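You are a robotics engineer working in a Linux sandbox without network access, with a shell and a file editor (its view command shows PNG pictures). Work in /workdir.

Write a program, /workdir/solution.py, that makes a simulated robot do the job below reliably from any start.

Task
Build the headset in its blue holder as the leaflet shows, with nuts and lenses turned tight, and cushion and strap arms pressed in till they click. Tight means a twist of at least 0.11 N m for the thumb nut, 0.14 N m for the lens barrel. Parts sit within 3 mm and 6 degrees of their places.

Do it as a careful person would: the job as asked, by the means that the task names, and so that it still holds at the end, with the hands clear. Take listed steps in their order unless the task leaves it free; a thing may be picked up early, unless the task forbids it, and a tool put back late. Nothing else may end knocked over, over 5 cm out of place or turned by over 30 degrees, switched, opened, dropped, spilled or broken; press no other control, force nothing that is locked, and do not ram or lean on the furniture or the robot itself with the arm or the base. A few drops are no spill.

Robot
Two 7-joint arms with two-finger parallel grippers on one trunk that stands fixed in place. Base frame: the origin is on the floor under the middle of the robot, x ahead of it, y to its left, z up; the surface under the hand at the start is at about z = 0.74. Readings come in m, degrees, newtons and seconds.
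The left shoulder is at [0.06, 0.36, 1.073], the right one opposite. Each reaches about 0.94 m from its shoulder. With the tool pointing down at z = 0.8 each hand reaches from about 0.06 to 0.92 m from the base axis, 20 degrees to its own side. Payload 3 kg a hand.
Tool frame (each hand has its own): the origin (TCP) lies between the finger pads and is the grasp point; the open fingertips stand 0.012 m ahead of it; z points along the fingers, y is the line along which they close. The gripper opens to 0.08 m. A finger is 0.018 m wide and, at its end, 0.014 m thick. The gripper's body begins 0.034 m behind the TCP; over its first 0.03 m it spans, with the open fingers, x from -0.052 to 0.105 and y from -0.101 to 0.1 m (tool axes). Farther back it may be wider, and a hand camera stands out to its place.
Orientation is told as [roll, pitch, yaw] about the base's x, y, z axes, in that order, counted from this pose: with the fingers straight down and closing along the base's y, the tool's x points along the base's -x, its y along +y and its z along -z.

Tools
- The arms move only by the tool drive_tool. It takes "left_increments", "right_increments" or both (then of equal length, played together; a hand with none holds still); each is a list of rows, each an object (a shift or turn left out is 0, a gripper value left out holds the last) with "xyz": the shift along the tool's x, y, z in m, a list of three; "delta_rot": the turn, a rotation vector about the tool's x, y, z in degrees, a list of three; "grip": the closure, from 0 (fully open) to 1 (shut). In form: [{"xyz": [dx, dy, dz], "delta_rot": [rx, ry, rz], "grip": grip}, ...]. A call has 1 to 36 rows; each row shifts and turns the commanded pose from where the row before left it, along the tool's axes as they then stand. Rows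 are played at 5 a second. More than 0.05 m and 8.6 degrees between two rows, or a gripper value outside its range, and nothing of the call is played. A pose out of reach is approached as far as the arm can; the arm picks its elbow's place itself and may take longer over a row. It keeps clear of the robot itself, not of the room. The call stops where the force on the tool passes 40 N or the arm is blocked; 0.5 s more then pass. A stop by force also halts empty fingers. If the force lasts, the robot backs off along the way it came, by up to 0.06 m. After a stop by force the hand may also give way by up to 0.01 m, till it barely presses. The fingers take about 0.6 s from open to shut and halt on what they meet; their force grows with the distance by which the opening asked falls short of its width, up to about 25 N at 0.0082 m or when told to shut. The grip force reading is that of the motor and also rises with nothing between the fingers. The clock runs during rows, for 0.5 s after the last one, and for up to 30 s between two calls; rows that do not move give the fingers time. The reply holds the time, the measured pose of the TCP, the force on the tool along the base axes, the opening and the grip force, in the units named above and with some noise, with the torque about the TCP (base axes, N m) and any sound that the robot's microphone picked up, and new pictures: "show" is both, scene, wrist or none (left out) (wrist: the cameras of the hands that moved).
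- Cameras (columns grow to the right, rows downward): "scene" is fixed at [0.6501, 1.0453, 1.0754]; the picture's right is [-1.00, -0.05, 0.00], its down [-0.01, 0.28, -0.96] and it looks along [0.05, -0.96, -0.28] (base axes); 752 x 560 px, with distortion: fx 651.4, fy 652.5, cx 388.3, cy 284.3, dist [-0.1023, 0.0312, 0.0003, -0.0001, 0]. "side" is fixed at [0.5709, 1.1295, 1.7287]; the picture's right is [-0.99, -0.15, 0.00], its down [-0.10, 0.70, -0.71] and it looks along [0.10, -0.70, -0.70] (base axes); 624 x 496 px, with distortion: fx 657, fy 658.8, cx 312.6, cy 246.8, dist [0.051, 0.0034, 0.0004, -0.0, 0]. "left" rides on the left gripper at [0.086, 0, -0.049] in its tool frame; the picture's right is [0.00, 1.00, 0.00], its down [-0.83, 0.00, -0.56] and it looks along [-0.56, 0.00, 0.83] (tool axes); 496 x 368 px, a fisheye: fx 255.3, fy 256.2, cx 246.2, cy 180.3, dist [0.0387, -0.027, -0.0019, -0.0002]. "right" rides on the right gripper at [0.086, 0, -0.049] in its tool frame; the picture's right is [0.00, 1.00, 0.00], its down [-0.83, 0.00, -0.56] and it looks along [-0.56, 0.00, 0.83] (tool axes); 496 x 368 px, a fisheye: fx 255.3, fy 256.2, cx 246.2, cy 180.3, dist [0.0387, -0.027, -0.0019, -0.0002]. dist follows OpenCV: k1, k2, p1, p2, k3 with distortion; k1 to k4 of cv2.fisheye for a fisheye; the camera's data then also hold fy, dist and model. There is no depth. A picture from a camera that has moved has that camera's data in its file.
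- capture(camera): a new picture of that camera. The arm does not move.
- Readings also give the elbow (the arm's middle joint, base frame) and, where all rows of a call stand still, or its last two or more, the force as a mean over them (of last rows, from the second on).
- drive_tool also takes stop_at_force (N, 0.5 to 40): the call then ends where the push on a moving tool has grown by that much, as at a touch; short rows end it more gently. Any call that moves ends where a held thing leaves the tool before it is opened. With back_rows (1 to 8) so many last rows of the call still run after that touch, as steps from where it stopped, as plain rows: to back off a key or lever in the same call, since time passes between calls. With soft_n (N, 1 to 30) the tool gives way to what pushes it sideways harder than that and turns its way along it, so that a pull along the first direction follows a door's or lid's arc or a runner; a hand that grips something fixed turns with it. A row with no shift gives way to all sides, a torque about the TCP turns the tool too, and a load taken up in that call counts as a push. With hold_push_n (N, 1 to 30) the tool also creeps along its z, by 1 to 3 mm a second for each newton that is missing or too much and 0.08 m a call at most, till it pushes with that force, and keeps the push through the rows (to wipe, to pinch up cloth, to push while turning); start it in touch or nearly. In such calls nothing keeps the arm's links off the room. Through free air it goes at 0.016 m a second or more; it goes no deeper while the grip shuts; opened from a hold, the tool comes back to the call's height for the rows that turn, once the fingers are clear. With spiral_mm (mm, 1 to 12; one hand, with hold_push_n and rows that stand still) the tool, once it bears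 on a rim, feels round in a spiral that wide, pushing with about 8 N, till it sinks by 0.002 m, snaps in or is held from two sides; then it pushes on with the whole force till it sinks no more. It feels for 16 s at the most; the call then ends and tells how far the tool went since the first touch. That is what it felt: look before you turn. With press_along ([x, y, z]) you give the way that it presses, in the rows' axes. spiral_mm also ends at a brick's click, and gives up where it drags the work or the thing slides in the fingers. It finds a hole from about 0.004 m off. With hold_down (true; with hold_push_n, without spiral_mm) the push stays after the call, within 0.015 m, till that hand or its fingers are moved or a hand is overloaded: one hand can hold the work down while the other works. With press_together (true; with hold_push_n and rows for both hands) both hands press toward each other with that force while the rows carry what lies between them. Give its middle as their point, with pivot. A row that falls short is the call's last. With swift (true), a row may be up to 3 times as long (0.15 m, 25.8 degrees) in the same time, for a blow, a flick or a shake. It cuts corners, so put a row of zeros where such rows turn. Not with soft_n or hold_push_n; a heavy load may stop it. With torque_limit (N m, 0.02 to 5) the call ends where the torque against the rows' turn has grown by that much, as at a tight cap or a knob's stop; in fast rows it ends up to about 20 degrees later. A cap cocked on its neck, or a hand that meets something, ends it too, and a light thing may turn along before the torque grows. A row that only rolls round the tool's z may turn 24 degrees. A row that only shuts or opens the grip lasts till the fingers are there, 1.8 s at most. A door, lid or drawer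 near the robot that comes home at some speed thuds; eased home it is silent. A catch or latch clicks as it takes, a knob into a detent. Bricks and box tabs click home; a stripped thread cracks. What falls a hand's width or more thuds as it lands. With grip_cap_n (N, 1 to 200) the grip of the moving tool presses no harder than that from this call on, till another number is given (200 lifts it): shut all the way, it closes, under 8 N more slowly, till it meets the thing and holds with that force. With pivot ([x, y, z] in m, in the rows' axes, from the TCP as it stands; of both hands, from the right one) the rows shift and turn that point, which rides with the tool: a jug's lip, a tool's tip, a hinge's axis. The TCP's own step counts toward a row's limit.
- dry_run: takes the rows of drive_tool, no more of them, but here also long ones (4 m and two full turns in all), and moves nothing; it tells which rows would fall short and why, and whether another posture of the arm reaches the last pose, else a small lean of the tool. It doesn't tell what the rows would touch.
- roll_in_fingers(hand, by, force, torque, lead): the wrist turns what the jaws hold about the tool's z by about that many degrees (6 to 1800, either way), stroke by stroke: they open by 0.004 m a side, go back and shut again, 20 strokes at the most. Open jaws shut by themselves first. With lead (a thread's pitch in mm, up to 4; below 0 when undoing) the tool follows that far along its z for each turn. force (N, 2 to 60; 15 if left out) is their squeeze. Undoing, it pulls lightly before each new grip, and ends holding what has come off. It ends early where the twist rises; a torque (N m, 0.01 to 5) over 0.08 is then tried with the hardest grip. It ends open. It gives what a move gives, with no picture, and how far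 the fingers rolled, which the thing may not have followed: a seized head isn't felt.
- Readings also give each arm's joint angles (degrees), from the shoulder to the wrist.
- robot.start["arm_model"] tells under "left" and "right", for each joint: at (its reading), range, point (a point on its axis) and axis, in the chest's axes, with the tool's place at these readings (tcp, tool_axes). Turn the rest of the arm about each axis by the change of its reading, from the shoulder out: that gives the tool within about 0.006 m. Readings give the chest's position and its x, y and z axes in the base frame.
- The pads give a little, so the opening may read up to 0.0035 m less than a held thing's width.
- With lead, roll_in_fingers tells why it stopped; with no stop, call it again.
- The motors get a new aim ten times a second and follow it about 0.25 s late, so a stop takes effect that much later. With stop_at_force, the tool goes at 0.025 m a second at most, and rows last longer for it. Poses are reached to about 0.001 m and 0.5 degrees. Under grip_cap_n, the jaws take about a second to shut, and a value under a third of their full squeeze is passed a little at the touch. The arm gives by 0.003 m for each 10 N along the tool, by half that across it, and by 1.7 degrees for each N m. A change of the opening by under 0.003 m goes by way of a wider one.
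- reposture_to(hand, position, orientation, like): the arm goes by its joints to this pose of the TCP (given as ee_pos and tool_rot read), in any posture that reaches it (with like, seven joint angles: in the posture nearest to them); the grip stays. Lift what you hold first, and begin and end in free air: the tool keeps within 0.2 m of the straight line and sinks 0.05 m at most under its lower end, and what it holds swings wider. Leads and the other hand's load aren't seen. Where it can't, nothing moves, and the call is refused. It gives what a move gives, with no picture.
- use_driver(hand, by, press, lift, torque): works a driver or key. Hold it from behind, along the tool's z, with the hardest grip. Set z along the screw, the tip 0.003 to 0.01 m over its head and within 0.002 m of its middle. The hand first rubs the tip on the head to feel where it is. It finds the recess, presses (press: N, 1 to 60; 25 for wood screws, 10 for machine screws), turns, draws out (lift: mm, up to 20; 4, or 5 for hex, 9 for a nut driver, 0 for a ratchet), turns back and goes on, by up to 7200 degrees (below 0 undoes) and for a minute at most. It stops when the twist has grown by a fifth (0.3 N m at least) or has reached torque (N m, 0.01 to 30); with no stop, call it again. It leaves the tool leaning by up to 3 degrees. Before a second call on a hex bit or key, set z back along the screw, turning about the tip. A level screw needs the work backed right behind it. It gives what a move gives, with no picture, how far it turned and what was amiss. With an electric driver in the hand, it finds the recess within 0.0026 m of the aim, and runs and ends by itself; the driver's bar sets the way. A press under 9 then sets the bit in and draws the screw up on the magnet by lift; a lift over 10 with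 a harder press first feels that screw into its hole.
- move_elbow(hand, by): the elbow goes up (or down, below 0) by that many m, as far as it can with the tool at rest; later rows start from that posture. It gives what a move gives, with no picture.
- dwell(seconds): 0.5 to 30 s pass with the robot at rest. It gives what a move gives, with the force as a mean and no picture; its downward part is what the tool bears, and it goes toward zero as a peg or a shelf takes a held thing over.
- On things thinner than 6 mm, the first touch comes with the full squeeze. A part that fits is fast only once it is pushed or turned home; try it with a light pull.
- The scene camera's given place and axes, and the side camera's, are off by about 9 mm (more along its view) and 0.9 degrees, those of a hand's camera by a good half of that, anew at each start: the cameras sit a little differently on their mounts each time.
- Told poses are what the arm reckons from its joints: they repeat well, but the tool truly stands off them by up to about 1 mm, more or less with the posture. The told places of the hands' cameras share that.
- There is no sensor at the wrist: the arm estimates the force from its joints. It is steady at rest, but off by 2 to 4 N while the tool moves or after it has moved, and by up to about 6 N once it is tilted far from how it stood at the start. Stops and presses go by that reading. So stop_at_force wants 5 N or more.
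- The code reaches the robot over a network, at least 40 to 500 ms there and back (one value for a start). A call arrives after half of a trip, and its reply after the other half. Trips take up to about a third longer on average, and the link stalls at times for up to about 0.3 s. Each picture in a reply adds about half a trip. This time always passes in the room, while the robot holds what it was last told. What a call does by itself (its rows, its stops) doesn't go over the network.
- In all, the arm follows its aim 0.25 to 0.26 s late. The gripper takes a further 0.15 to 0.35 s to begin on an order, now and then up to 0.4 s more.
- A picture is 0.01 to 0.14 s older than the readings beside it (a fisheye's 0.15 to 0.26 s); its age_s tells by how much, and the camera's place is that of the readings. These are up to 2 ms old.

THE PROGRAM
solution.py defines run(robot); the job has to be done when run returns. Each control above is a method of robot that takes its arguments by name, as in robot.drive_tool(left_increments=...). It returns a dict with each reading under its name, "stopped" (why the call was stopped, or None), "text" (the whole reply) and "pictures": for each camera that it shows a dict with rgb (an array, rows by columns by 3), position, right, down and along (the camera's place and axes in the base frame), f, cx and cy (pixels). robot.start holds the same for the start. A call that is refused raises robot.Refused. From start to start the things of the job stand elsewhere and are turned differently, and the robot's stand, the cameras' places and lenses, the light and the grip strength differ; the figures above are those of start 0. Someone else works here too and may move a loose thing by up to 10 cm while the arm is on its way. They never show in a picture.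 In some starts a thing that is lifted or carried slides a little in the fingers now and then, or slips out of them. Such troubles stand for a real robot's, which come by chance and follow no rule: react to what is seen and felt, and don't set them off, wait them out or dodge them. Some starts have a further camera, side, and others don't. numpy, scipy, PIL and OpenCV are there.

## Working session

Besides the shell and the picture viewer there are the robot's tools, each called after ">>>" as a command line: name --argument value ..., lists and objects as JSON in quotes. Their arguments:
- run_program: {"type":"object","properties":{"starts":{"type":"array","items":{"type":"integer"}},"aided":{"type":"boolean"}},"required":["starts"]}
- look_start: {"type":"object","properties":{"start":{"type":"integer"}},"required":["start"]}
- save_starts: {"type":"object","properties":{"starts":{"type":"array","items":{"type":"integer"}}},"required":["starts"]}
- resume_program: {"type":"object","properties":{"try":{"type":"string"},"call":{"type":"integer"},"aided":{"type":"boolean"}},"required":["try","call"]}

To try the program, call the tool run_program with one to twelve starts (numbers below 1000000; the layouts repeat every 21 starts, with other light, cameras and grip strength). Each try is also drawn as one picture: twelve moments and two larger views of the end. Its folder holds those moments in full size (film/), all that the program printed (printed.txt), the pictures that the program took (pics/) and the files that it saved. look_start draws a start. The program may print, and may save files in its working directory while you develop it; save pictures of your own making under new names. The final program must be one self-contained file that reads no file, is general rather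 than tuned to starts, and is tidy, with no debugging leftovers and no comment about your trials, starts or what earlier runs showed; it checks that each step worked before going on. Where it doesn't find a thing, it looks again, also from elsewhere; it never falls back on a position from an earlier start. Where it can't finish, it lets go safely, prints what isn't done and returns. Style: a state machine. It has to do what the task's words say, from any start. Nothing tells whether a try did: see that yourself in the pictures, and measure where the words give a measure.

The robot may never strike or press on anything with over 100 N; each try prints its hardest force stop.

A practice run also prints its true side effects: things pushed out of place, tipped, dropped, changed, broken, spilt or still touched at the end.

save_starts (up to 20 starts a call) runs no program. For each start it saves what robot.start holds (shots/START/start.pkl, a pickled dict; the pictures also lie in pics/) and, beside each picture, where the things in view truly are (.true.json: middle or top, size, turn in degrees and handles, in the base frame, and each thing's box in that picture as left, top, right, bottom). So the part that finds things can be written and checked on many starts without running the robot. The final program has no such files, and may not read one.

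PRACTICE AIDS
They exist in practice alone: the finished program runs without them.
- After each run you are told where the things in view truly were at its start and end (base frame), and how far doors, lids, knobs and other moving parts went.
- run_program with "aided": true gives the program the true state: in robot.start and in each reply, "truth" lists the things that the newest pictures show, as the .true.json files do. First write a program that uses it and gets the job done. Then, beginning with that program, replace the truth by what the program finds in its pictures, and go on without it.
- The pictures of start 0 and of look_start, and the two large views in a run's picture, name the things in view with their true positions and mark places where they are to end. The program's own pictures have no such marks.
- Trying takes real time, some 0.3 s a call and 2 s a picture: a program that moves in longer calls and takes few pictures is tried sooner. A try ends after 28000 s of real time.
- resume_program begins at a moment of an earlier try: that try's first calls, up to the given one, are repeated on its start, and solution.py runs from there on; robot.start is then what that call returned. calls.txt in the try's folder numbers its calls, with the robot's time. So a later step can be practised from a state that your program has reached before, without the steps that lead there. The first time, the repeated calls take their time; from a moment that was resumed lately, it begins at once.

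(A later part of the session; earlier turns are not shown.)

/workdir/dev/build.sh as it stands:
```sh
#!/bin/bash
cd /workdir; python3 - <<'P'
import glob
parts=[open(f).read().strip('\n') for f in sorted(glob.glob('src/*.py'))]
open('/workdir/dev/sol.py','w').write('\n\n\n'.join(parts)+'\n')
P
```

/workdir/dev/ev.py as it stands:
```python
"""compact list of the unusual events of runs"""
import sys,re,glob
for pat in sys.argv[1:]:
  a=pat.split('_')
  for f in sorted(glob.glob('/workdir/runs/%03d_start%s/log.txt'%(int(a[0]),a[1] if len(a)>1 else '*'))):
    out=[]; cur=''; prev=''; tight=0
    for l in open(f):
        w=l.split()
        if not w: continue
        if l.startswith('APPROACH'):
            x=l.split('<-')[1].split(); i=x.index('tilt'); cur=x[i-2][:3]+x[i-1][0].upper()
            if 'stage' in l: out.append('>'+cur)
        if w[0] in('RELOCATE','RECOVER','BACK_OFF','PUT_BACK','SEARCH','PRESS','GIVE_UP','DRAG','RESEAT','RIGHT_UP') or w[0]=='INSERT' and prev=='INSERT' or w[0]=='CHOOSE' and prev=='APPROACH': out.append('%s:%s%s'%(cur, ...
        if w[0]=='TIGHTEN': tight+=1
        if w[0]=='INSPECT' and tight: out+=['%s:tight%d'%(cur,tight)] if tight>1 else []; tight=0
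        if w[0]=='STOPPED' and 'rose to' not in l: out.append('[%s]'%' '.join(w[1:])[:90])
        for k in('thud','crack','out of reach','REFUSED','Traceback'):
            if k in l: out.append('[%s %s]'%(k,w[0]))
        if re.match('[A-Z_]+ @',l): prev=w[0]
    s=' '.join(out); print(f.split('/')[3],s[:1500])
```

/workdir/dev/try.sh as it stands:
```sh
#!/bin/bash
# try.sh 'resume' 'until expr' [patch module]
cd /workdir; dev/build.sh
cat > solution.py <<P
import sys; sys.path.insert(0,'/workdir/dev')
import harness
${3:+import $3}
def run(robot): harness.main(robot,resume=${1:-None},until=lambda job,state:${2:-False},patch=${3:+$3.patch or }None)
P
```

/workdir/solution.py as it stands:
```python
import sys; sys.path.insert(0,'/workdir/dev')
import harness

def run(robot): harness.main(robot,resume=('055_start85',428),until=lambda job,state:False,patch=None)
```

```bash
cd /workdir && cat src/00_head.py src/10_geometry.py src/20_shape.py src/60_planning.py
```

```text
"""Builds the headset in its holder with two arms and their hand cameras.

The parts are found and lined up by laying the edges of their models on the pictures. A state machine
(Job) takes the places in the order of the leaflet: it fetches a part, lowers it into its seat, screws
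or clicks it home where that is needed, and looks whether it sits there before it goes on.

Lengths are in millimetres and angles in degrees. A pose is a 4 x 4 matrix.
"""
import collections
import contextlib
import functools
import itertools
import math

import cv2
import numpy as np
from scipy import ndimage, optimize, spatial, special
from scipy.spatial.transform import Rotation
from scipy.stats import qmc
# ---------------------------------------------------------------- geometry

def placed(x=0.0, y=0.0, z=0.0, yaw=0.0):
    """An upright pose."""
    c, s = math.cos(math.radians(yaw)), math.sin(math.radians(yaw))
    return np.array([[c, -s, 0, x], [s, c, 0, y], [0, 0, 1, z], [0, 0, 0, 1.0]])


def frame(axes, origin):
    pose = np.eye(4)
    pose[:3, :3], pose[:3, 3] = axes, origin
    return pose


def turn(vector):
    """The rotation matrix of a rotation vector in degrees."""
    return cv2.Rodrigues(np.radians(np.asarray(vector, float)))[0]


def turn_of(axes):
    return Rotation.from_matrix(axes[:3, :3]).as_rotvec(degrees=True)


def motion(six):
    """A pose from a shift and a rotation vector."""
    return frame(turn(six[3:]), six[:3])


def six_of(pose):
    return np.r_[pose[:3, 3], turn_of(pose)]


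def inverse(pose):
    return np.linalg.inv(pose)


def apply(pose, points):
    return np.asarray(points, float) @ pose[:3, :3].T + pose[:3, 3]


def shifted(pose, shift):
    return frame(pose[:3, :3], pose[:3, 3] + shift)


def raised(pose, height):
    return shifted(pose, [0, 0, height])


def levelled(pose, z):
    return placed(*pose[:2, 3], z, yaw_of(pose))


def yaw_of(pose):
    return math.degrees(math.atan2(pose[1, 0] - pose[0, 1], pose[0, 0] + pose[1, 1]))


def tilt_of(pose):
    return math.degrees(math.acos(min(1.0, max(-1.0, pose[2, 2]))))


def wrap(angle, period=360.0):
    return (angle + period / 2) % period - period / 2


def unit(vector):
    return vector / np.maximum(np.linalg.norm(vector, axis=-1, keepdims=True), 1e-9)


def distance(a, b):
    return float(np.linalg.norm(a[:3, 3] - b[:3, 3]))


def rectangle(u, v, length, width):
    return np.array([[1, -1], [1, 1], [-1, 1], [-1, -1]]) * [length / 2, width / 2] + [u, v]


def circle(u, v, radius, sides=24):
    angles = np.arange(sides) * 2 * np.pi / sides
    return np.c_[u + radius * np.cos(angles), v + radius * np.sin(angles)]


def mirrored(half):
    """A closed outline from its right half, given from front to back."""
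    half = np.array(half, float)
    return np.r_[half, half[::-1] * [-1, 1]]


def inset(outline, by):
    along = unit(np.roll(outline, -1, 0) - outline)
    inward = np.c_[-along[:, 1], along[:, 0]]
    both = inward + np.roll(inward, 1, 0)
    return outline + by * both / np.sum(both * inward, 1, keepdims=True)
# ---------------------------------------------------------------- models of things

UP, UNDER, NOWHERE = (0, 0, 1), (0, 0, -1), (0, 0, 0)


class Shape:
    """A rigid thing in its own frame: upright prisms, and the edges a camera sees of them.

    An edge's sign is 1 where the thing's side of it is the brighter, -1 where it is the
    darker and 0 where that depends on the light.
    """

    BORDER = 40.0

    def __init__(self, spacing, period=360, cell=0.5):
        """spacing lies between edge samples; after a turn by the period (0: any) it is the same."""
        self.spacing, self.period, self.cell = spacing, period, cell
        self.samples, self.prisms, self.swatches, self.body = [], [], {}, {}

    def line(self, a, b, sign=0, weight=1.0, seen=NOWHERE, unseen=NOWHERE, bulge=0.0):
        """A straight edge that counts while one face looks toward the camera and another away.

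        With a bulge it is the right-hand outline of a rod of that radius.
        """
        a, b = np.array(a, float), np.array(b, float)
        length = np.linalg.norm(b - a)
        margin = 1.0 if length > 9 else 0.0
        count = max(1, round((length - 2 * margin) / self.spacing)) if weight else 0
        for s in margin + (np.arange(count) + 0.5) / max(count, 1) * (length - 2 * margin):
            self.samples.append([*(a + (b - a) * s / length), *((b - a) / length), sign, weight, *seen, *unseen, bulge])

    def mark(self, outline, z, sign=0, weight=1.0, face=UP):
        """A level outline, with the thing on the left of its way."""
        for a, b in zip(outline, np.roll(outline, -1, 0)):
            self.line([*a, z], [*b, z], sign, weight, face)

    def walls(self, outline, low, high, sign=0, top=1.0, crease=0.5, sides=0.5, foot=0.5):
        """The edges of upright walls, weighted by kind; a crease is a top edge over a wall in view."""
        ends = np.roll(outline, -1, 0)
        along = unit(ends - outline)
        outward = np.c_[along[:, 1], -along[:, 0], np.zeros(len(along))]
        for a, b, before, face in zip(outline, ends, np.roll(outward, 1, 0), outward):
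            self.line([*a, high], [*b, high], sign, top, UP, face)
            self.line([*a, high], [*b, high], 1, crease, UP, -face)
            self.line([*a, low], [*b, low], min(sign, 0), foot, face)
            self.line([*a, low], [*a, high], min(sign, 0), sides, before, face)
            self.line([*a, high], [*a, low], min(sign, 0), sides, face, before)
            self.line([*b, high], [*a, high], min(sign, 0), foot, face, UP)
            self.line([*b, low], [*a, low], min(sign, 0), foot, UNDER, face)

    def prism(self, outline, low, high, holes=(), **edges):
        """A solid with the edges of its outer walls."""
        self.bulk(outline, low, high, holes)
        self.walls(outline, low, high, **edges)

    def bulk(self, outline, low, high, holes=()):
        """A solid that hides and obstructs."""
        self.prisms.append((low, high, outline, holes))

    def swatch(self, colour, points, z):
        """Places where the thing shows a known colour from above."""
        self.swatches.setdefault(colour, []).extend((u, v, z) for u, v in points)

    def body_colour(self, colour, points, z):
        """Places inside a thing whose sides and back have another colour than its top."""
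        self.body = {colour: [(u, v, z) for u, v in points]}

    def finish(self):
        table = np.array(self.samples)
        self.points, self.tangents = table[:, :3], table[:, 3:6]
        self.signs, self.weights = table[:, 6], table[:, 7]
        self.faces = table[:, 8:14].reshape(-1, 2, 3)
        self.bulges = table[:, 14:15]
        corners = np.concatenate([outline for _, _, outline, _ in self.prisms])
        self.height = max(high for _, high, _, _ in self.prisms)
        self.radius = float(np.linalg.norm(corners, axis=1).max())
        self.origin = corners.min(0) - self.BORDER
        bottom = min(low for low, _, _, _ in self.prisms)
        self.box = np.array([[*corners.min(0), bottom], [*corners.max(0), self.height]]) + [[-self.BORDER], [self.BORDER]]
        self.middle = self.box.mean(0)
        self.extent = float(np.linalg.norm(np.abs(self.box).max(0) - self.BORDER)) + self.BORDER
        size = np.ceil((corners.max(0) + self.BORDER - self.origin) / self.cell).astype(int)
        layers = {}
        for low, high, outline, holes in self.prisms:
            mask = np.zeros(4 * size[::-1], np.uint8)
            for ring, value in [(outline, 255)] + [(hole, 0) for hole in holes]:
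                cells = np.round((ring - self.origin) / self.cell * 4 - 0.5).astype(np.int32)
                cv2.fillPoly(mask, [cells], value)
            mask = cv2.resize(mask, tuple(size), interpolation=cv2.INTER_AREA) > 160
            layers[low, high] = layers.get((low, high), False) | mask
        self.layers = []
        for (low, high), mask in layers.items():
            outside, inside = ndimage.distance_transform_edt(~mask), ndimage.distance_transform_edt(mask)
            field = np.where(mask, 0.5 - inside, outside - 0.5) * self.cell
            self.layers.append((low, high, field.astype(np.float32).T))
        return self

    def clearance(self, points):
        """How far points in the thing's frame are from it; negative inside, BORDER at most."""
        size = self.layers[0][2].shape
        cells = np.floor((points[..., :2] - self.origin) / self.cell).astype(int)
        i, j = np.clip(cells[..., 0], 0, size[0] - 1), np.clip(cells[..., 1], 0, size[1] - 1)
        least = np.full(points.shape[:-1], self.BORDER)
        for low, high, field in self.layers:
            across = field[i, j]
            over = np.maximum(points[..., 2] - high, low - points[..., 2])
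            gap = np.hypot(np.maximum(across, 0), np.maximum(over, 0))
            least = np.minimum(least, gap + np.minimum(np.maximum(across, over), 0))
        return least

    def hides(self, points, eye):
        """Which points, in the thing's frame, it hides from the eye."""
        way = unit(eye - points)
        hidden = np.zeros(len(points), bool)
        nearest = np.clip(-np.sum(points * way, 1), 0, None)
        near = np.linalg.norm(points + way * nearest[:, None], axis=1) < self.radius + self.height
        index = np.flatnonzero(near)
        reach = np.linalg.norm(eye - points[index], axis=1)
        gone = np.full(len(index), 1.0)
        for _ in range(40):
            if not len(index):
                break
            gap = self.clearance(points[index] + way[index] * gone[:, None])
            hidden[index[gap < -0.3]] = True
            gone = gone + np.maximum(gap, 1.0)
            going = (gap >= -0.3) & (gone < reach)
            index, gone, reach = index[going], gone[going], reach[going]
        return hidden


def grid(u, v, length, width, columns, rows):
    us = np.linspace(-length / 2, length / 2, columns) if columns > 1 else [0]
    vs = np.linspace(-width / 2, width / 2, rows) if rows > 1 else [0]
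    return [(u + a, v + b) for a in us for b in vs]


def around(outline, count):
    """Points spread evenly along a closed outline."""
    ring = np.r_[outline, outline[:1]]
    run = np.r_[0, np.cumsum(np.linalg.norm(np.diff(ring, axis=0), axis=1))]
    at = (np.arange(count) + 0.5) / count * run[-1]
    return np.c_[np.interp(at, run, ring[:, 0]), np.interp(at, run, ring[:, 1])]


@functools.cache
def solid_points(shape):
    """Points along the edges of a thing's solids."""
    points = []
    for low, high, outline, _ in shape.prisms:
        length = np.linalg.norm(np.roll(outline, -1, 0) - outline, axis=1).sum()
        ring = np.r_[outline[::max(1, len(outline) // 8)], around(outline, math.ceil(length / 6))]
        points += [np.c_[ring, np.full(len(ring), z)] for z in (low, high)]
    return np.concatenate(points)


def resting(shape, spin, yaw=0.0):
    """The pose of a thing that is turned back by a yaw, then by a rotation vector, and lies with its middle over the origin."""
    axes = turn(spin) @ turn([0, 0, -yaw])
    pose = frame(axes, -axes @ shape.middle)
    return raised(pose, -apply(pose, solid_points(shape))[:, 2].min())


def room(points, things, radii=0.0, enough=Shape.BORDER):
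    """The least distance from points or balls to any of the things, up to what is enough."""
    radii = np.broadcast_to(radii, len(points))
    least, low, high = min(enough, Shape.BORDER - radii.max()), points.min(0), points.max(0)
    for shape, pose in things:
        if math.dist(pose[:3, 3], np.clip(pose[:3, 3], low, high)) < shape.extent:
            local = (points - pose[:3, 3]) @ pose[:3, :3]
            slack = (Shape.BORDER - least - radii)[:, None]
            near = np.all((local > shape.box[0] + slack) & (local < shape.box[1] - slack), 1)
            if near.any():
                least = min(least, float((shape.clearance(local[near]) - radii[near]).min()))
    return least
# ---------------------------------------------------------------- planning

BACK_OF_BENCH = 1050.0
LOOK_HEIGHT = 45.0
RELEASE_GAP = 5.0

# An arm with a grasp, how wide its fingers come, and what speaks against it.
Hold = collections.namedtuple('Hold', 'cost arm grasp opening')
# A hold that takes a part to a goal, which is its seat or a free spot on the way there.
Plan = collections.namedtuple('Plan', 'cost arm grasp opening goal final')


def box_points(low, high, spacing):
    """Points on the surface of a box."""
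    axes = [np.linspace(a, b, max(2, math.ceil((b - a) / spacing) + 1)) for a, b in zip(low, high)]
    points = np.stack(np.meshgrid(*axes), -1).reshape(-1, 3)
    return points[np.any((points == low) | (points == high), 1)]


@functools.cache
def gripper_balls(opening):
    """The gripper and wrist as small balls in the tool's frame: their middles and radii."""
    boxes = gripper_boxes(opening)
    fingers = np.concatenate([box_points(low, high, 4.6) for low, high in boxes[:8]])
    body = np.concatenate([box_points(low, high, 12) for low, high in boxes[8:]])
    wrist = box_points(np.array([-45, -45, -200]), np.array([45, 45, -110]), 30)
    radii = np.repeat([0.0, 5.0, 15.0], [len(fingers), len(body), len(wrist)])
    return np.concatenate([fingers, body, wrist]), radii


def gripper_room(tool, opening, things, enough=4.0):
    """The least distance from the gripper to the things, the bench and what stands at its back."""
    points, radii = gripper_balls(round(opening))
    points = apply(tool, points)
    free = np.minimum(points[:, 2] - BENCH_Z + 0.5, BACK_OF_BENCH - points[:, 0]) - radii
    return room(points, things, radii, min(enough, float(free.min())))


def drawn_back(tool, by):
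    """A tool's pose on its way to a grasp: as far upward as is square to the line along which it closes."""
    return shifted(tool, by * unit(np.cross(tool[:3, 1], np.cross(UP, tool[:3, 1]))))


def strain(arm, tool, rise):
    """What it costs an arm to work between a pose and some way over it; infinite if it can't."""
    reach = min(arm.spare_reach(tool), arm.spare_reach(raised(tool, rise)))
    if reach < 2 or tool[2, 2] > -0.45 or (twist := arm.spare_twist(tool)) < 10 or (bend := arm.spare_bend(tool)) < 5:
        return math.inf
    return max(0, 35 - reach) ** 2 / 300 + max(0, 30 - twist) / 10 + max(0, 20 - bend) / 5


def pick_hold(arm, shape, grasp, pose, things):
    """How an arm would take a loose part with a grasp, or None."""
    tool, holds = pose @ grasp.pose, []
    cost = strain(arm, tool, LOOK_HEIGHT + 25)
    for gap, extra in ((14, 0.0), (9, 0.5), (5, 1.5)) if cost < math.inf else ():
        opening = min(WIDEST, grasp.width + gap)
        free = gripper_room(tool, opening, things)
        if free >= 0.7 and gripper_room(tool, opening, [(shape, pose)]) >= 0.5:
            holds.append(Hold(cost + extra + 0.4 * (4 - free) + 1.5 * max(0, 1.8 - free), arm, grasp, opening))
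            if free > 3:
                break
    return min(holds, key=lambda hold: hold.cost, default=None)


def pick_holds(arms, part, things):
    """All ways to take a part, the best first."""
    holds = (pick_hold(arm, part.kind.shape, grasp, part.pose, things) for arm in arms for grasp in part.fit_grasps())
    return sorted(filter(None, holds), key=lambda hold: hold.cost + hold.grasp.cost)


def drop_cost(arm, kind, grasp, goal, things, final, limit=math.inf):
    """What it costs an arm to bring a part to a goal with a grasp and let go; infinite from a limit on."""
    if final and not grasp.firm:
        return math.inf
    tool, screwing = goal @ grasp.pose, final and kind.thread
    cost = strain(arm, tool, kind.hover + 25)
    if screwing and cost < limit:
        cost = 2 * cost + max(0, 80 - arm.spare_twist(tool)) / 10
    if cost >= limit or screwing and any(
            gripper_room(tool @ placed(yaw=yaw), 1.55 * grasp.width, things) <= 1 for yaw in (0, 25, 50)):
        return math.inf
    free = min(gripper_room(tool, grasp.width + gap, things) for gap in (0, RELEASE_GAP))
    cost += max(0, 3 - free) * 0.6
    return cost if cost < limit and free >= 0.7 else math.inf


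def free_roll(arm, tool, width, things):
    """The angles between which an upright tool can roll about a round part and open from it."""
    limits = []
    for way in -5, 5:
        angle = 0
        while abs(angle) < 280:
            pose = tool @ placed(yaw=angle + way)
            if arm.spare_twist(pose) < 28 or min(gripper_room(pose, width * k, things) for k in (1.0, 1.55)) < 1.0:
                break
            angle += way
        limits.append(angle)
    return limits


def equivalents(shape, pose, step=15):
    """The poses in which a part looks the same."""
    return [pose @ placed(yaw=yaw) for yaw in range(0, 360, shape.period or step)]


def direct_plan(holds, kind, seat, things):
    """The best way straight to the seat, or None."""
    best, limit, hopeless = None, math.inf, set()
    for hold in holds:
        cost = hold.cost + hold.grasp.cost
        if cost < limit and hold.grasp.firm and hold.arm not in hopeless:
            for goal in equivalents(kind.shape, seat):
                total = cost + drop_cost(hold.arm, kind, hold.grasp, goal, things, True, limit - cost)
                if total < limit:
                    best, limit = Plan(total, hold.arm, hold.grasp, hold.opening, goal, True), total
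            if not kind.shape.period:
                hopeless.add(hold.arm)
    return best


def free_spots(shape, near, things):
    """Poses on the bench where a part could lie, the nearest to a point first, with how cramped they are."""
    spots = plane_points(BENCH_LOW + 60, BENCH_HIGH - [200, 60], 20, BENCH_Z).reshape(-1, 3)
    for spot in spots[np.argsort(np.linalg.norm(spots[:, :2] - near, axis=1))]:
        if room(spot[None] + [0, 0, 2], things) >= 32:
            for yaw in range(0, 360, 30) if shape.period else (0,):
                pose = placed(*spot, yaw)
                if (free := room(apply(pose, solid_points(shape)), things)) >= 22:
                    yield pose, (Shape.BORDER - free) / 15


def plan_to_spot(holds, kind, near, things, onward=lambda spot, limit: 0.0, suits=lambda goal: True):
    """The best way to a free spot that suits, counting what the way onward from there costs; or None."""
    best, limit, workable = None, math.inf, 0
    for spot, cramped in itertools.islice(free_spots(kind.shape, near, things), 500 if holds else 0):
        later = cramped + onward(spot, limit - cramped - holds[0].cost)
        for hold, goal in itertools.product(holds[:12], equivalents(kind.shape, spot, 60)):
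            cost = later + hold.cost + hold.grasp.cost / 2
            goal = goal if hold.grasp.landing is None else goal @ hold.grasp.landing
            if cost < limit:
                cost += drop_cost(hold.arm, kind, hold.grasp, goal, things, False, limit - cost)
                if cost < limit and suits(goal):
                    best, limit = Plan(cost, hold.arm, hold.grasp, hold.opening, goal, False), cost
        workable += best is not None
        if workable >= 60:
            break
    return best


def staged_plan(arms, holds, part, seat, things, later):
    """The best first leg of a way to the seat over a free spot of the bench, or None.

    later are the things as they will be when the part's turn comes.
    """
    kind, endings = part.kind, []
    for arm, grasp in itertools.product(arms, part.grasps if holds else ()):
        goals = equivalents(kind.shape, seat, 360)
        cost = grasp.cost + min(drop_cost(arm, kind, grasp, goal, later, True) for goal in goals)
        if cost < math.inf:
            endings.append((cost, arm, grasp))
    endings = sorted(endings, key=lambda ending: ending[0])[:10]

    def onward(spot, limit):
        least = math.inf
        for cost, arm, grasp in endings:
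            if cost < min(least, limit) and (hold := pick_hold(arm, kind.shape, grasp, spot, later)):
                least = min(least, cost + hold.cost)
        return least

    near = (part.pose[:2, 3] + seat[:2, 3]) / 2 - [80, 0]
    return plan_to_spot(holds, kind, near, things, onward) if endings else None


def righting_plan(arms, holds, part, things):
    """The best way to lay a tipped part down so that it stands, or can be turned on from there; or None."""
    shape = part.kind.shape

    def suits(goal):
        tilt = 90 * round(tilt_of(goal) / 90 - 0.4)
        axes = turn(unit(np.cross(UP, goal[:3, 2])) * (tilt - tilt_of(goal))) @ goal[:3, :3]
        pose = placed(*apply(goal, shape.middle)[:2], BENCH_Z) @ resting(shape, turn_of(axes))
        turns = (grasp for grasp in part.grasps if grasp.landing is not None and tilt_of(grasp.landing) < tilt - 15)
        holds = (pick_hold(arm, shape, grasp, pose, things) for grasp in turns for arm in arms
                 if abs(pose[2] @ grasp.pose[:, 1]) < 0.15)
        return not tilt or any(hold and hold.cost < 3 for hold in holds)

    return plan_to_spot(holds, part.kind, part.pose[:2, 3] - [100, 0], things, suits=suits)


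def plan_move(arms, part, seat, things):
    """How to move a loose part toward its seat, or None if no hand can. One that has tumbled is laid down first."""
    holds = pick_holds(arms, part, things)
    if part.tipped:
        return righting_plan(arms, holds, part, things)
    direct = direct_plan(holds, part.kind, seat, things)
    cost = direct.cost if direct and on_bench(part.pose) else math.inf
    if cost < 3.5 + 4 * part.moves:
        return direct
    staged = staged_plan(arms, holds, part, seat, things, things)
    return staged if staged and staged.cost + 2 < cost else direct


def within_grasp(arms, part, pose, things):
    """Whether some hand could take a part without strain if it lay at a pose."""
    holds = (pick_hold(arm, part.kind.shape, grasp, pose, things) for grasp in part.fit_grasps() for arm in arms)
    return any(hold and hold.cost + max(0, hold.grasp.cost - 2.5) < 3 for hold in holds)


def drag_plan(arms, part, things):
    """How to set the shut fingertips on a part and draw it along the bench into the open, or None."""
    points, plans = apply(raised(part.pose, 3), solid_points(part.kind.shape)), []
    ways = []
    for way in np.concatenate([circle(0, 0, length, 16) for length in (25, 45, 70)]):
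        free = [room(points + [*share * way, 0], things) for share in np.linspace(0, 1, 8)]
        if min(free) > min(free[0], 2) - 1:
            ways.append((np.linalg.norm(way) / 30 - free[-1] / 5, np.r_[way, 0]))
    top = placed(*part.middle[:2], points[:, 2].max() - 3)
    for cost, way in sorted(ways, key=lambda option: option[0])[:12]:
        goal = shifted(part.pose, way)
        cost += 5 * (not within_grasp(arms, part, goal, things))
        for arm, touch in itertools.product(arms, pinches(MIDDLE, range(0, 360, 30), 0, (0,), (0, 20, 40), 0)):
            tools = [shifted(top @ touch.pose, share * way) for share in (0, 0.5, 1)]
            total = cost + touch.cost + max(strain(arm, tool, LOOK_HEIGHT) for tool in tools)
            if total < min((plan.cost for plan in plans), default=math.inf) and all(
                    gripper_room(tool, 0, things) > 2 for tool in tools):
                plans.append(Plan(total, arm, touch._replace(pose=inverse(part.pose) @ tools[0]), 0, goal, False))
    return plans[-1] if plans else None
```

```bash
cd /workdir && dev/try.sh None False; cp dev/sol.py dev/sol_060.py
```

```text
(no output)
```

>>> run_program --starts '[86,87,88,89,90,91,92,93]'

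```text
start 86: the program ran to its end; ended at 1033 s after 407 calls; force stops 0; side effects: none; picture: runs/060_start86/film.png
truly, at the start (base frame, m): main board middle [0.717, 0.26, 0.746], turned -92.0 degrees; flat battery middle [0.636, 0.457, 0.745], turned -57.0 degrees; cooling fan middle [0.566, 0.174, 0.745], turned 139.0 degrees; screen carrier middle [0.878, 0.144, 0.749], turned -92.0 degrees; visor housing middle [0.916, -0.302, 0.757], turned -148.0 degrees; camera module middle [0.574, 0.237, 0.748], turned 151.0 degrees; eye screen middle [0.629, 0.345, 0.745], turned -153.0 degrees; camera module middle [0.615, 0.243, 0.748], turned 157.0 degrees; eye screen middle [0.915, 0.343, 0.745], turned 8.0 degrees; thumb nut middle [0.571, -0.094, 0.748], turned 97.0 degrees; lens barrel middle [0.556, -0.17, 0.751], turned -23.0 degrees; strap arm middle [0.558, 0.037, 0.745], turned 94.0 degrees; thumb nut middle [0.568, -0.295, 0.748], turned -117.0 degrees; lens barrel middle [0.662, -0.058, 0.751], turned -45.0 degrees; strap arm middle [0.66, 0.104, 0.745], turned -93.0 degrees; face cushion middle [0.668, -0.216, 0.767], turned -99.0 degrees
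truly, at the end (base frame, m): main board middle [0.766, 0.049, 0.762], turned -90.0 degrees; flat battery middle [0.766, 0.088, 0.763], turned -90.0 degrees; cooling fan middle [0.767, 0.01, 0.763], turned -180.0 degrees; screen carrier middle [0.766, 0.049, 0.767], turned -90.0 degrees; visor housing middle [0.76, 0.049, 0.779], turned -90.0 degrees; camera module middle [0.727, 0.001, 0.76], turned 90.0 degrees; eye screen middle [0.767, 0.08, 0.778], turned -180.0 degrees; camera module middle [0.727, 0.096, 0.76], turned 0.0 degrees; eye screen middle [0.768, 0.017, 0.778], turned -89.0 degrees; thumb nut middle [0.76, 0.122, 0.796], turned -49.0 degrees; lens barrel middle [0.767, 0.081, 0.797], turned -144.0 degrees; strap arm middle [0.76, 0.148, 0.833], turned -90.0 degrees; thumb nut middle [0.76, -0.024, 0.796], turned -83.0 degrees; lens barrel middle [0.767, 0.017, 0.797], turned -179.0 degrees; strap arm middle [0.76, -0.051, 0.833], turned 90.0 degrees; face cushion middle [0.76, 0.049, 0.818], turned -90.0 degrees
The headset is built.
done ['right strap arm'] calls 407 real 825

start 87: the program ran to its end; ended at 946 s after 411 calls; force stops 0; side effects: none; picture: runs/060_start87/film.png
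truly, at the start (base frame, m): main board middle [0.76, 0.235, 0.746], turned -107.0 degrees; flat battery middle [0.625, 0.071, 0.745], turned -50.0 degrees; cooling fan middle [0.605, 0.178, 0.745], turned -91.0 degrees; screen carrier middle [0.879, 0.068, 0.749], turned 91.0 degrees; visor housing middle [0.862, -0.34, 0.757], turned -91.0 degrees; camera module middle [0.673, 0.253, 0.748], turned 91.0 degrees; eye screen middle [0.59, 0.324, 0.745], turned 97.0 degrees; camera module middle [0.643, 0.322, 0.748], turned -156.0 degrees; eye screen middle [0.897, 0.267, 0.745], turned -108.0 degrees; thumb nut middle [0.771, -0.454, 0.748], turned -144.0 degrees; lens barrel middle [0.593, -0.189, 0.751], turned 76.0 degrees; strap arm middle [0.573, -0.081, 0.745], turned 79.0 degrees; thumb nut middle [0.627, -0.562, 0.748], turned -114.0 degrees; lens barrel middle [0.723, -0.513, 0.751], turned 66.0 degrees; strap arm middle [0.655, -0.061, 0.745], turned -97.0 degrees; face cushion middle [0.7, -0.284, 0.767], turned -95.0 degrees
truly, at the end (base frame, m): main board middle [0.766, -0.05, 0.762], turned -89.0 degrees; flat battery middle [0.767, -0.011, 0.763], turned -89.0 degrees; cooling fan middle [0.768, -0.089, 0.763], turned -179.0 degrees; screen carrier middle [0.767, -0.05, 0.767], turned -89.0 degrees; visor housing middle [0.76, -0.05, 0.779], turned -89.0 degrees; camera module middle [0.727, -0.097, 0.76], turned -89.0 degrees; eye screen middle [0.768, -0.018, 0.778], turned 91.0 degrees; camera module middle [0.727, -0.003, 0.76], turned -180.0 degrees; eye screen middle [0.769, -0.081, 0.778], turned 1.0 degrees; thumb nut middle [0.76, 0.023, 0.796], turned 91.0 degrees; lens barrel middle [0.768, -0.081, 0.797], turned 121.0 degrees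; strap arm middle [0.759, 0.05, 0.833], turned -90.0 degrees; lens barrel middle [0.767, -0.017, 0.797], turned 127.0 degrees; strap arm middle [0.761, -0.149, 0.833], turned 91.0 degrees; face cushion middle [0.76, -0.05, 0.818], turned -90.0 degrees
The headset is built.
done ['right strap arm'] calls 411 real 743

start 88: the program ran to its end; ended at 1207 s after 445 calls; force stops 0; side effects: none; picture: runs/060_start88/film.png
truly, at the start (base frame, m): main board middle [0.757, 0.182, 0.746], turned 93.0 degrees; flat battery middle [0.676, 0.107, 0.745], turned -143.0 degrees; cooling fan middle [0.623, 0.195, 0.745], turned 46.0 degrees; screen carrier middle [0.856, 0.316, 0.749], turned -97.0 degrees; visor housing middle [0.89, -0.386, 0.757], turned -96.0 degrees; camera module middle [0.636, 0.255, 0.748], turned 64.0 degrees; eye screen middle [0.856, 0.038, 0.745], turned 83.0 degrees; camera module middle [0.578, 0.053, 0.748], turned 119.0 degrees; eye screen middle [0.846, 0.19, 0.745], turned -170.0 degrees; thumb nut middle [0.569, -0.178, 0.748], turned 58.0 degrees; lens barrel middle [0.636, -0.174, 0.751], turned -78.0 degrees; strap arm middle [0.577, -0.046, 0.745], turned 96.0 degrees; thumb nut middle [0.614, -0.476, 0.748], turned -20.0 degrees; lens barrel middle [0.538, -0.48, 0.751], turned 162.0 degrees; strap arm middle [0.653, -0.05, 0.745], turned -75.0 degrees; face cushion middle [0.71, -0.329, 0.767], turned -90.0 degrees
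truly, at the end (base frame, m): main board middle [0.765, -0.05, 0.762], turned -90.0 degrees; flat battery middle [0.766, -0.01, 0.763], turned 90.0 degrees; cooling fan middle [0.765, -0.089, 0.763], turned 90.0 degrees; screen carrier middle [0.765, -0.05, 0.767], turned -90.0 degrees; visor housing middle [0.76, -0.049, 0.779], turned -90.0 degrees; camera module middle [0.726, -0.002, 0.76], turned -91.0 degrees; eye screen middle [0.767, -0.017, 0.778], turned 0.0 degrees; camera module middle [0.727, -0.096, 0.76], turned 0.0 degrees; eye screen middle [0.766, -0.081, 0.778], turned 90.0 degrees; thumb nut middle [0.76, 0.024, 0.796], turned -57.0 degrees; lens barrel middle [0.767, -0.017, 0.797], turned -17.0 degrees; strap arm middle [0.76, -0.148, 0.833], turned 90.0 degrees; thumb nut middle [0.76, -0.122, 0.796], turned 53.0 degrees; lens barrel middle [0.767, -0.081, 0.797], turned -147.0 degrees; strap arm middle [0.76, 0.051, 0.833], turned -90.0 degrees; face cushion middle [0.76, -0.049, 0.818], turned -90.0 degrees
The headset is built.
done ['right strap arm'] calls 445 real 910

start 89: the program ran to its end; ended at 1112 s after 424 calls; force stops 0; side effects: none; picture: runs/060_start89/film.png
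truly, at the start (base frame, m): main board middle [0.792, 0.453, 0.746], turned 154.0 degrees; flat battery middle [0.647, 0.131, 0.745], turned -57.0 degrees; cooling fan middle [0.7, 0.288, 0.745], turned 75.0 degrees; screen carrier middle [0.823, 0.218, 0.749], turned -84.0 degrees; visor housing middle [0.848, -0.279, 0.757], turned -86.0 degrees; camera module middle [0.581, -0.025, 0.748], turned 126.0 degrees; eye screen middle [0.583, 0.456, 0.745], turned 6.0 degrees; camera module middle [0.603, 0.253, 0.748], turned -8.0 degrees; eye screen middle [0.926, 0.264, 0.745], turned -59.0 degrees; thumb nut middle [0.836, -0.14, 0.748], turned -37.0 degrees; lens barrel middle [0.584, -0.13, 0.751], turned -61.0 degrees; strap arm middle [0.579, 0.095, 0.745], turned 99.0 degrees; thumb nut middle [0.678, -0.453, 0.748], turned -76.0 degrees; lens barrel middle [0.581, -0.288, 0.751], turned -120.0 degrees; strap arm middle [0.665, 0.005, 0.745], turned -109.0 degrees; face cushion middle [0.703, -0.252, 0.767], turned -78.0 degrees
truly, at the end (base frame, m): main board middle [0.766, 0.0, 0.762], turned -89.0 degrees; flat battery middle [0.766, 0.04, 0.763], turned -89.0 degrees; cooling fan middle [0.767, -0.038, 0.763], turned -179.0 degrees; screen carrier middle [0.766, 0.0, 0.767], turned -89.0 degrees; visor housing middle [0.761, 0.001, 0.779], turned -89.0 degrees; camera module middle [0.726, 0.047, 0.76], turned 91.0 degrees; eye screen middle [0.767, 0.032, 0.778], turned 1.0 degrees; camera module middle [0.727, -0.047, 0.76], turned 91.0 degrees; eye screen middle [0.768, -0.031, 0.778], turned 1.0 degrees; thumb nut middle [0.761, -0.072, 0.796], turned -4.0 degrees; lens barrel middle [0.767, 0.033, 0.797], turned -178.0 degrees; strap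 arm middle [0.759, 0.101, 0.833], turned -89.0 degrees; thumb nut middle [0.759, 0.073, 0.796], turned 162.0 degrees; lens barrel middle [0.768, -0.031, 0.797], turned -73.0 degrees; strap arm middle [0.762, -0.098, 0.833], turned 91.0 degrees; face cushion middle [0.761, 0.001, 0.818], turned -89.0 degrees
The headset is built.
done ['right strap arm'] calls 424 real 875

start 90: the program ran to its end; ended at 907 s after 397 calls; force stops 0; side effects: none; picture: runs/060_start90/film.png
truly, at the start (base frame, m): main board middle [0.751, 0.325, 0.746], turned -87.0 degrees; flat battery middle [0.738, 0.502, 0.745], turned 138.0 degrees; cooling fan middle [0.605, 0.411, 0.745], turned 136.0 degrees; screen carrier middle [0.841, 0.291, 0.749], turned -80.0 degrees; visor housing middle [0.837, -0.296, 0.757], turned -101.0 degrees; camera module middle [0.654, 0.231, 0.748], turned 157.0 degrees; eye screen middle [0.59, 0.328, 0.745], turned 7.0 degrees; camera module middle [0.852, 0.425, 0.748], turned -45.0 degrees; eye screen middle [0.583, 0.173, 0.745], turned 152.0 degrees; thumb nut middle [0.585, -0.382, 0.748], turned -146.0 degrees; lens barrel middle [0.642, -0.098, 0.751], turned -100.0 degrees; strap arm middle [0.586, 0.039, 0.745], turned 87.0 degrees; thumb nut middle [0.557, -0.282, 0.748], turned -123.0 degrees; lens barrel middle [0.567, -0.226, 0.751], turned -94.0 degrees; strap arm middle [0.646, 0.098, 0.745], turned -89.0 degrees; face cushion middle [0.69, -0.24, 0.767], turned -85.0 degrees
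truly, at the end (base frame, m): main board middle [0.766, 0.051, 0.762], turned -90.0 degrees; flat battery middle [0.766, 0.09, 0.763], turned 91.0 degrees; cooling fan middle [0.767, 0.012, 0.763], turned 0.0 degrees; screen carrier middle [0.766, 0.051, 0.767], turned -90.0 degrees; visor housing middle [0.761, 0.051, 0.779], turned -90.0 degrees; camera module middle [0.727, 0.098, 0.76], turned -179.0 degrees; eye screen middle [0.767, 0.083, 0.778], turned 1.0 degrees; camera module middle [0.727, 0.003, 0.76], turned -90.0 degrees; eye screen middle [0.768, 0.02, 0.778], turned 91.0 degrees; thumb nut middle [0.76, 0.124, 0.796], turned 88.0 degrees; lens barrel middle [0.768, 0.083, 0.797], turned -24.0 degrees; strap arm middle [0.76, 0.15, 0.833], turned -90.0 degrees; thumb nut middle [0.761, -0.022, 0.796], turned -98.0 degrees; lens barrel middle [0.768, 0.019, 0.797], turned 132.0 degrees; strap arm middle [0.761, -0.049, 0.833], turned 90.0 degrees; face cushion middle [0.761, 0.051, 0.818], turned -90.0 degrees
The headset is built.
done ['right strap arm'] calls 397 real 716

start 91: the program ran to its end; ended at 1034 s after 455 calls; force stops 0; side effects: none; picture: runs/060_start91/film.png
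truly, at the start (base frame, m): main board middle [0.716, 0.271, 0.746], turned -86.0 degrees; flat battery middle [0.827, 0.194, 0.745], turned -45.0 degrees; cooling fan middle [0.609, 0.513, 0.745], turned 127.0 degrees; screen carrier middle [0.798, 0.367, 0.749], turned -87.0 degrees; visor housing middle [0.91, -0.32, 0.757], turned 26.0 degrees; camera module middle [0.671, 0.463, 0.748], turned -144.0 degrees; eye screen middle [0.632, 0.172, 0.745], turned 148.0 degrees; camera module middle [0.675, 0.423, 0.748], turned 161.0 degrees; eye screen middle [0.616, 0.434, 0.745], turned 21.0 degrees; thumb nut middle [0.705, -0.348, 0.748], turned 143.0 degrees; lens barrel middle [0.884, -0.035, 0.751], turned 168.0 degrees; strap arm middle [0.567, 0.165, 0.745], turned 89.0 degrees; thumb nut middle [0.872, -0.107, 0.748], turned 121.0 degrees; lens barrel middle [0.581, -0.439, 0.751], turned -134.0 degrees; strap arm middle [0.615, 0.054, 0.745], turned -87.0 degrees; face cushion middle [0.636, -0.193, 0.767], turned -65.0 degrees
truly, at the end (base frame, m): main board middle [0.767, 0.049, 0.762], turned -89.0 degrees; flat battery middle [0.767, 0.089, 0.763], turned -89.0 degrees; cooling fan middle [0.768, 0.01, 0.763], turned 91.0 degrees; screen carrier middle [0.766, 0.049, 0.767], turned -89.0 degrees; visor housing middle [0.76, 0.05, 0.779], turned -90.0 degrees; camera module middle [0.727, 0.002, 0.76], turned -180.0 degrees; eye screen middle [0.768, 0.081, 0.778], turned 91.0 degrees; camera module middle [0.727, 0.096, 0.76], turned -90.0 degrees; eye screen middle [0.768, 0.017, 0.778], turned 91.0 degrees; thumb nut middle [0.76, 0.123, 0.796], turned -44.0 degrees; lens barrel middle [0.767, 0.082, 0.797], turned 49.0 degrees; strap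 arm middle [0.76, 0.149, 0.833], turned -90.0 degrees; thumb nut middle [0.761, -0.023, 0.796], turned 148.0 degrees; lens barrel middle [0.768, 0.018, 0.797], turned 92.0 degrees; strap arm middle [0.761, -0.05, 0.833], turned 90.0 degrees; face cushion middle [0.76, 0.05, 0.818], turned -90.0 degrees
The headset is built.
done ['right strap arm'] calls 455 real 810

start 92: the program ran to its end; ended at 1005 s after 417 calls; force stops 0; side effects: none; picture: runs/060_start92/film.png
truly, at the start (base frame, m): main board middle [0.739, 0.405, 0.746], turned -81.0 degrees; flat battery middle [0.78, 0.274, 0.745], turned -129.0 degrees; cooling fan middle [0.623, 0.485, 0.745], turned -19.0 degrees; screen carrier middle [0.939, 0.378, 0.749], turned 96.0 degrees; visor housing middle [0.851, -0.192, 0.757], turned 99.0 degrees; camera module middle [0.641, 0.183, 0.748], turned -94.0 degrees; eye screen middle [0.574, 0.308, 0.745], turned -180.0 degrees; camera module middle [0.578, 0.209, 0.748], turned -177.0 degrees; eye screen middle [0.657, 0.314, 0.745], turned -81.0 degrees; thumb nut middle [0.597, -0.285, 0.748], turned 103.0 degrees; lens barrel middle [0.558, -0.048, 0.751], turned 112.0 degrees; strap arm middle [0.549, 0.093, 0.745], turned 95.0 degrees; thumb nut middle [0.574, -0.179, 0.748], turned -83.0 degrees; lens barrel middle [0.714, -0.055, 0.751], turned 126.0 degrees; strap arm middle [0.628, 0.077, 0.745], turned -88.0 degrees; face cushion middle [0.711, -0.203, 0.767], turned -89.0 degrees
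truly, at the end (base frame, m): main board middle [0.767, 0.101, 0.762], turned -90.0 degrees; flat battery middle [0.767, 0.141, 0.763], turned -90.0 degrees; cooling fan middle [0.768, 0.063, 0.763], turned -180.0 degrees; screen carrier middle [0.767, 0.101, 0.767], turned -90.0 degrees; visor housing middle [0.76, 0.101, 0.779], turned -90.0 degrees; camera module middle [0.727, 0.053, 0.76], turned -89.0 degrees; eye screen middle [0.768, 0.134, 0.778], turned -90.0 degrees; camera module middle [0.727, 0.148, 0.76], turned 90.0 degrees; eye screen middle [0.769, 0.07, 0.778], turned -90.0 degrees; thumb nut middle [0.761, 0.028, 0.796], turned -13.0 degrees; lens barrel middle [0.767, 0.133, 0.797], turned -9.0 degrees; strap arm middle [0.76, 0.201, 0.833], turned -89.0 degrees; thumb nut middle [0.76, 0.174, 0.796], turned 134.0 degrees; lens barrel middle [0.768, 0.069, 0.797], turned -52.0 degrees; strap arm middle [0.761, 0.002, 0.833], turned 90.0 degrees; face cushion middle [0.76, 0.101, 0.818], turned -90.0 degrees
The headset is built.
done ['right strap arm'] calls 417 real 781

start 93: the program ran to its end; ended at 939 s after 404 calls; force stops 0; side effects: none; picture: runs/060_start93/film.png
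truly, at the start (base frame, m): main board middle [0.663, 0.23, 0.746], turned 89.0 degrees; flat battery middle [0.725, 0.433, 0.745], turned 58.0 degrees; cooling fan middle [0.577, 0.225, 0.745], turned 89.0 degrees; screen carrier middle [0.825, 0.311, 0.749], turned 27.0 degrees; visor housing middle [0.845, -0.216, 0.757], turned 108.0 degrees; camera module middle [0.547, 0.486, 0.748], turned -65.0 degrees; eye screen middle [0.889, 0.198, 0.745], turned 179.0 degrees; camera module middle [0.762, 0.181, 0.748], turned 114.0 degrees; eye screen middle [0.619, 0.422, 0.745], turned -89.0 degrees; thumb nut middle [0.683, -0.058, 0.748], turned -117.0 degrees; lens barrel middle [0.586, -0.391, 0.751], turned 94.0 degrees; strap arm middle [0.599, 0.049, 0.745], turned 92.0 degrees; thumb nut middle [0.551, -0.066, 0.748], turned 37.0 degrees; lens barrel middle [0.582, -0.213, 0.751], turned 151.0 degrees; strap arm middle [0.654, 0.047, 0.745], turned -94.0 degrees; face cushion middle [0.682, -0.233, 0.767], turned -90.0 degrees
truly, at the end (base frame, m): main board middle [0.766, 0.051, 0.762], turned -90.0 degrees; flat battery middle [0.766, 0.09, 0.763], turned 90.0 degrees; cooling fan middle [0.766, 0.011, 0.763], turned 91.0 degrees; screen carrier middle [0.766, 0.051, 0.767], turned -90.0 degrees; visor housing middle [0.76, 0.05, 0.779], turned -89.0 degrees; camera module middle [0.726, 0.097, 0.76], turned 90.0 degrees; eye screen middle [0.767, 0.019, 0.778], turned 90.0 degrees; camera module middle [0.727, 0.003, 0.76], turned 1.0 degrees; eye screen middle [0.767, 0.082, 0.778], turned 90.0 degrees; thumb nut middle [0.761, -0.023, 0.796], turned -100.0 degrees; lens barrel middle [0.767, 0.018, 0.797], turned -38.0 degrees; strap arm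 middle [0.759, 0.15, 0.833], turned -90.0 degrees; thumb nut middle [0.759, 0.123, 0.796], turned -88.0 degrees; lens barrel middle [0.767, 0.082, 0.797], turned 28.0 degrees; strap arm middle [0.761, -0.049, 0.833], turned 91.0 degrees; face cushion middle [0.76, 0.05, 0.818], turned -89.0 degrees
The headset is built.
done ['right strap arm'] calls 404 real 727
```

```bash
cd /workdir && python3 dev/ev.py 60 | sed 's/\[stopped in row[^]]*\]/[slip]/g' | cut -c1-400; grep -c "rose to the torque asked for$" runs/060_start*/log.txt; grep -c "heard: snap" runs/060_start*/log.txt; grep -h "heard" runs/060_start*/log.txt | sed 's/.*heard: //; s/ |.*//' | sort | uniq -c; ls runs/060_start87/film
```

```text
060_start86 >carL >armR >houR cusR:press@349 >armL
060_start87 >carL >armR modL:relocate@82 >scrL >nutR cusR:press@362
060_start88 >scrL >armR >carL >scrL nutR:relocate@286 nutR:relocate@293 >armR
060_start89 >armL >fanL >scrL scrR:relocate@201 >nutR >nutR nutR:tight3
060_start90 >armR modL:relocate@52 >carL >nutR cusR:press@351
060_start91 >barR >armR >batL >houR >nutR nutL:tight3 >nutR >barR cusL:press@410
060_start92 >armR armR:relocate@39 >carL >houR >nutR cusR:press@360 >armR
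060_start93 >armR fanR:relocate@107 >houR >barR cusR:press@356
runs/060_start86/log.txt:8
runs/060_start87/log.txt:8
runs/060_start88/log.txt:8
runs/060_start89/log.txt:8
runs/060_start90/log.txt:8
runs/060_start91/log.txt:8
runs/060_start92/log.txt:8
runs/060_start93/log.txt:8
runs/060_start86/log.txt:3
runs/060_start87/log.txt:3
runs/060_start88/log.txt:3
runs/060_start89/log.txt:3
runs/060_start90/log.txt:3
runs/060_start91/log.txt:3
runs/060_start92/log.txt:3
runs/060_start93/log.txt:3
     24 snap
00_0s.png
01_24s.png
02_67s.png
03_124s.png
04_160s.png
05_225s.png
06_289s.png
07_408s.png
08_503s.png
09_621s.png
10_863s.png
11_946s.png
```

View /workdir/runs/060_start87/film.png

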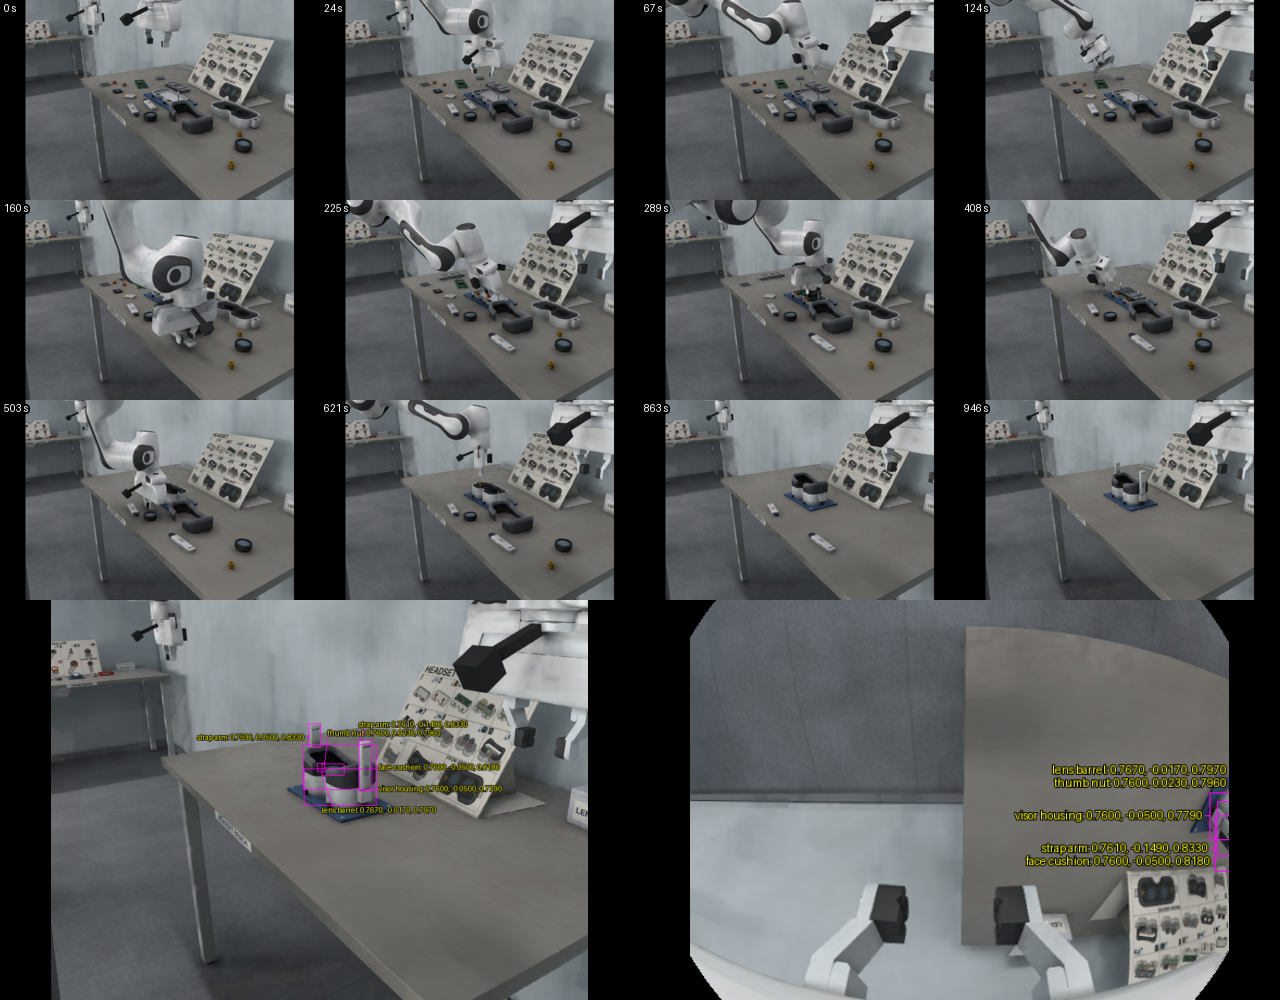

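```bash
cd /workdir && cat dev/p9.py; echo '{"*":[5,1,12],"from":0.1}' > dev/drops.json; dev/try.sh None False p9
```

```text
"""practice only: turns parts onto their backs, drops loads, and skips a place where the job is stuck"""
from sol import *
import os,re,json,p8
FL={'main board':(56,CROSSWISE,68,2.5),'screen carrier':(56,CROSSWISE,68,4),'fan':(40,SQUARE,13,20),'battery':(36,CROSSWISE,15,26),'eye screen':(44,SQUARE,14,24),'lens barrel':(49,ALL_ROUND,7,16.5)}
def patch(job,log):
    s=re.search(r'start(\d+)',os.getcwd()+' start0').group(1); cfg=json.load(open('/workdir/dev/drops.json')); todo=list(cfg.get('flip'+s,[]))
    p8.patch(job,log); choose=job.choose; step=job.step
    def flip(part):
        k=part.kind; w,yaws,out,floor=FL[k.name]; log('FLIP',k.name)
        for spin,landing,out,floor,tilts in [(0,-112,out,floor,(50,))] if w==56 else [(0,-84,out,1.5 if w!=49 else 6,(50,-25)),(-90,-160,2.5,floor,(45,-25))]:
            th=job.things(part); g=turning(k.shape,w,yaws,spin,landing,out,floor,tilts)
            H=sorted(filter(None,(pick_hold(a,k.shape,x,part.pose,th) for a in job.arms for x in g)),key=lambda h:h.cost)
            plan=plan_to_spot(H,k,part.pose[:2,3]-[100,0],th)
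            if plan is None: log('  no flip plan',spin); return
            job.plan=plan; job.approach()
            if job.pick()!=job.set_down: log('  flip pick failed'); return
            job.set_down(); job.sight_closely()
            if part.pose is None: return
        log('DROP',k.name,'flipped at []')
    def ch():
        r=choose()
        if r==job.approach and job.place.name in todo and job.part.kind is job.place.kind and job.plan.final:
            todo.remove(job.place.name); flip(job.part); return job.choose
        return r
    ch.__name__='choose'; job.choose=ch
    def st(state):
        r=step(state)
        if r==job.give_up and job.held is None:
            log('SKIP',job.place.name); job.place.filled=True
            P=[p for p in job.loose if p.kind is job.place.kind]; job.loose.remove(job.part if job.part in P else P[0]); return job.choose
        return r
    job.step=st
```

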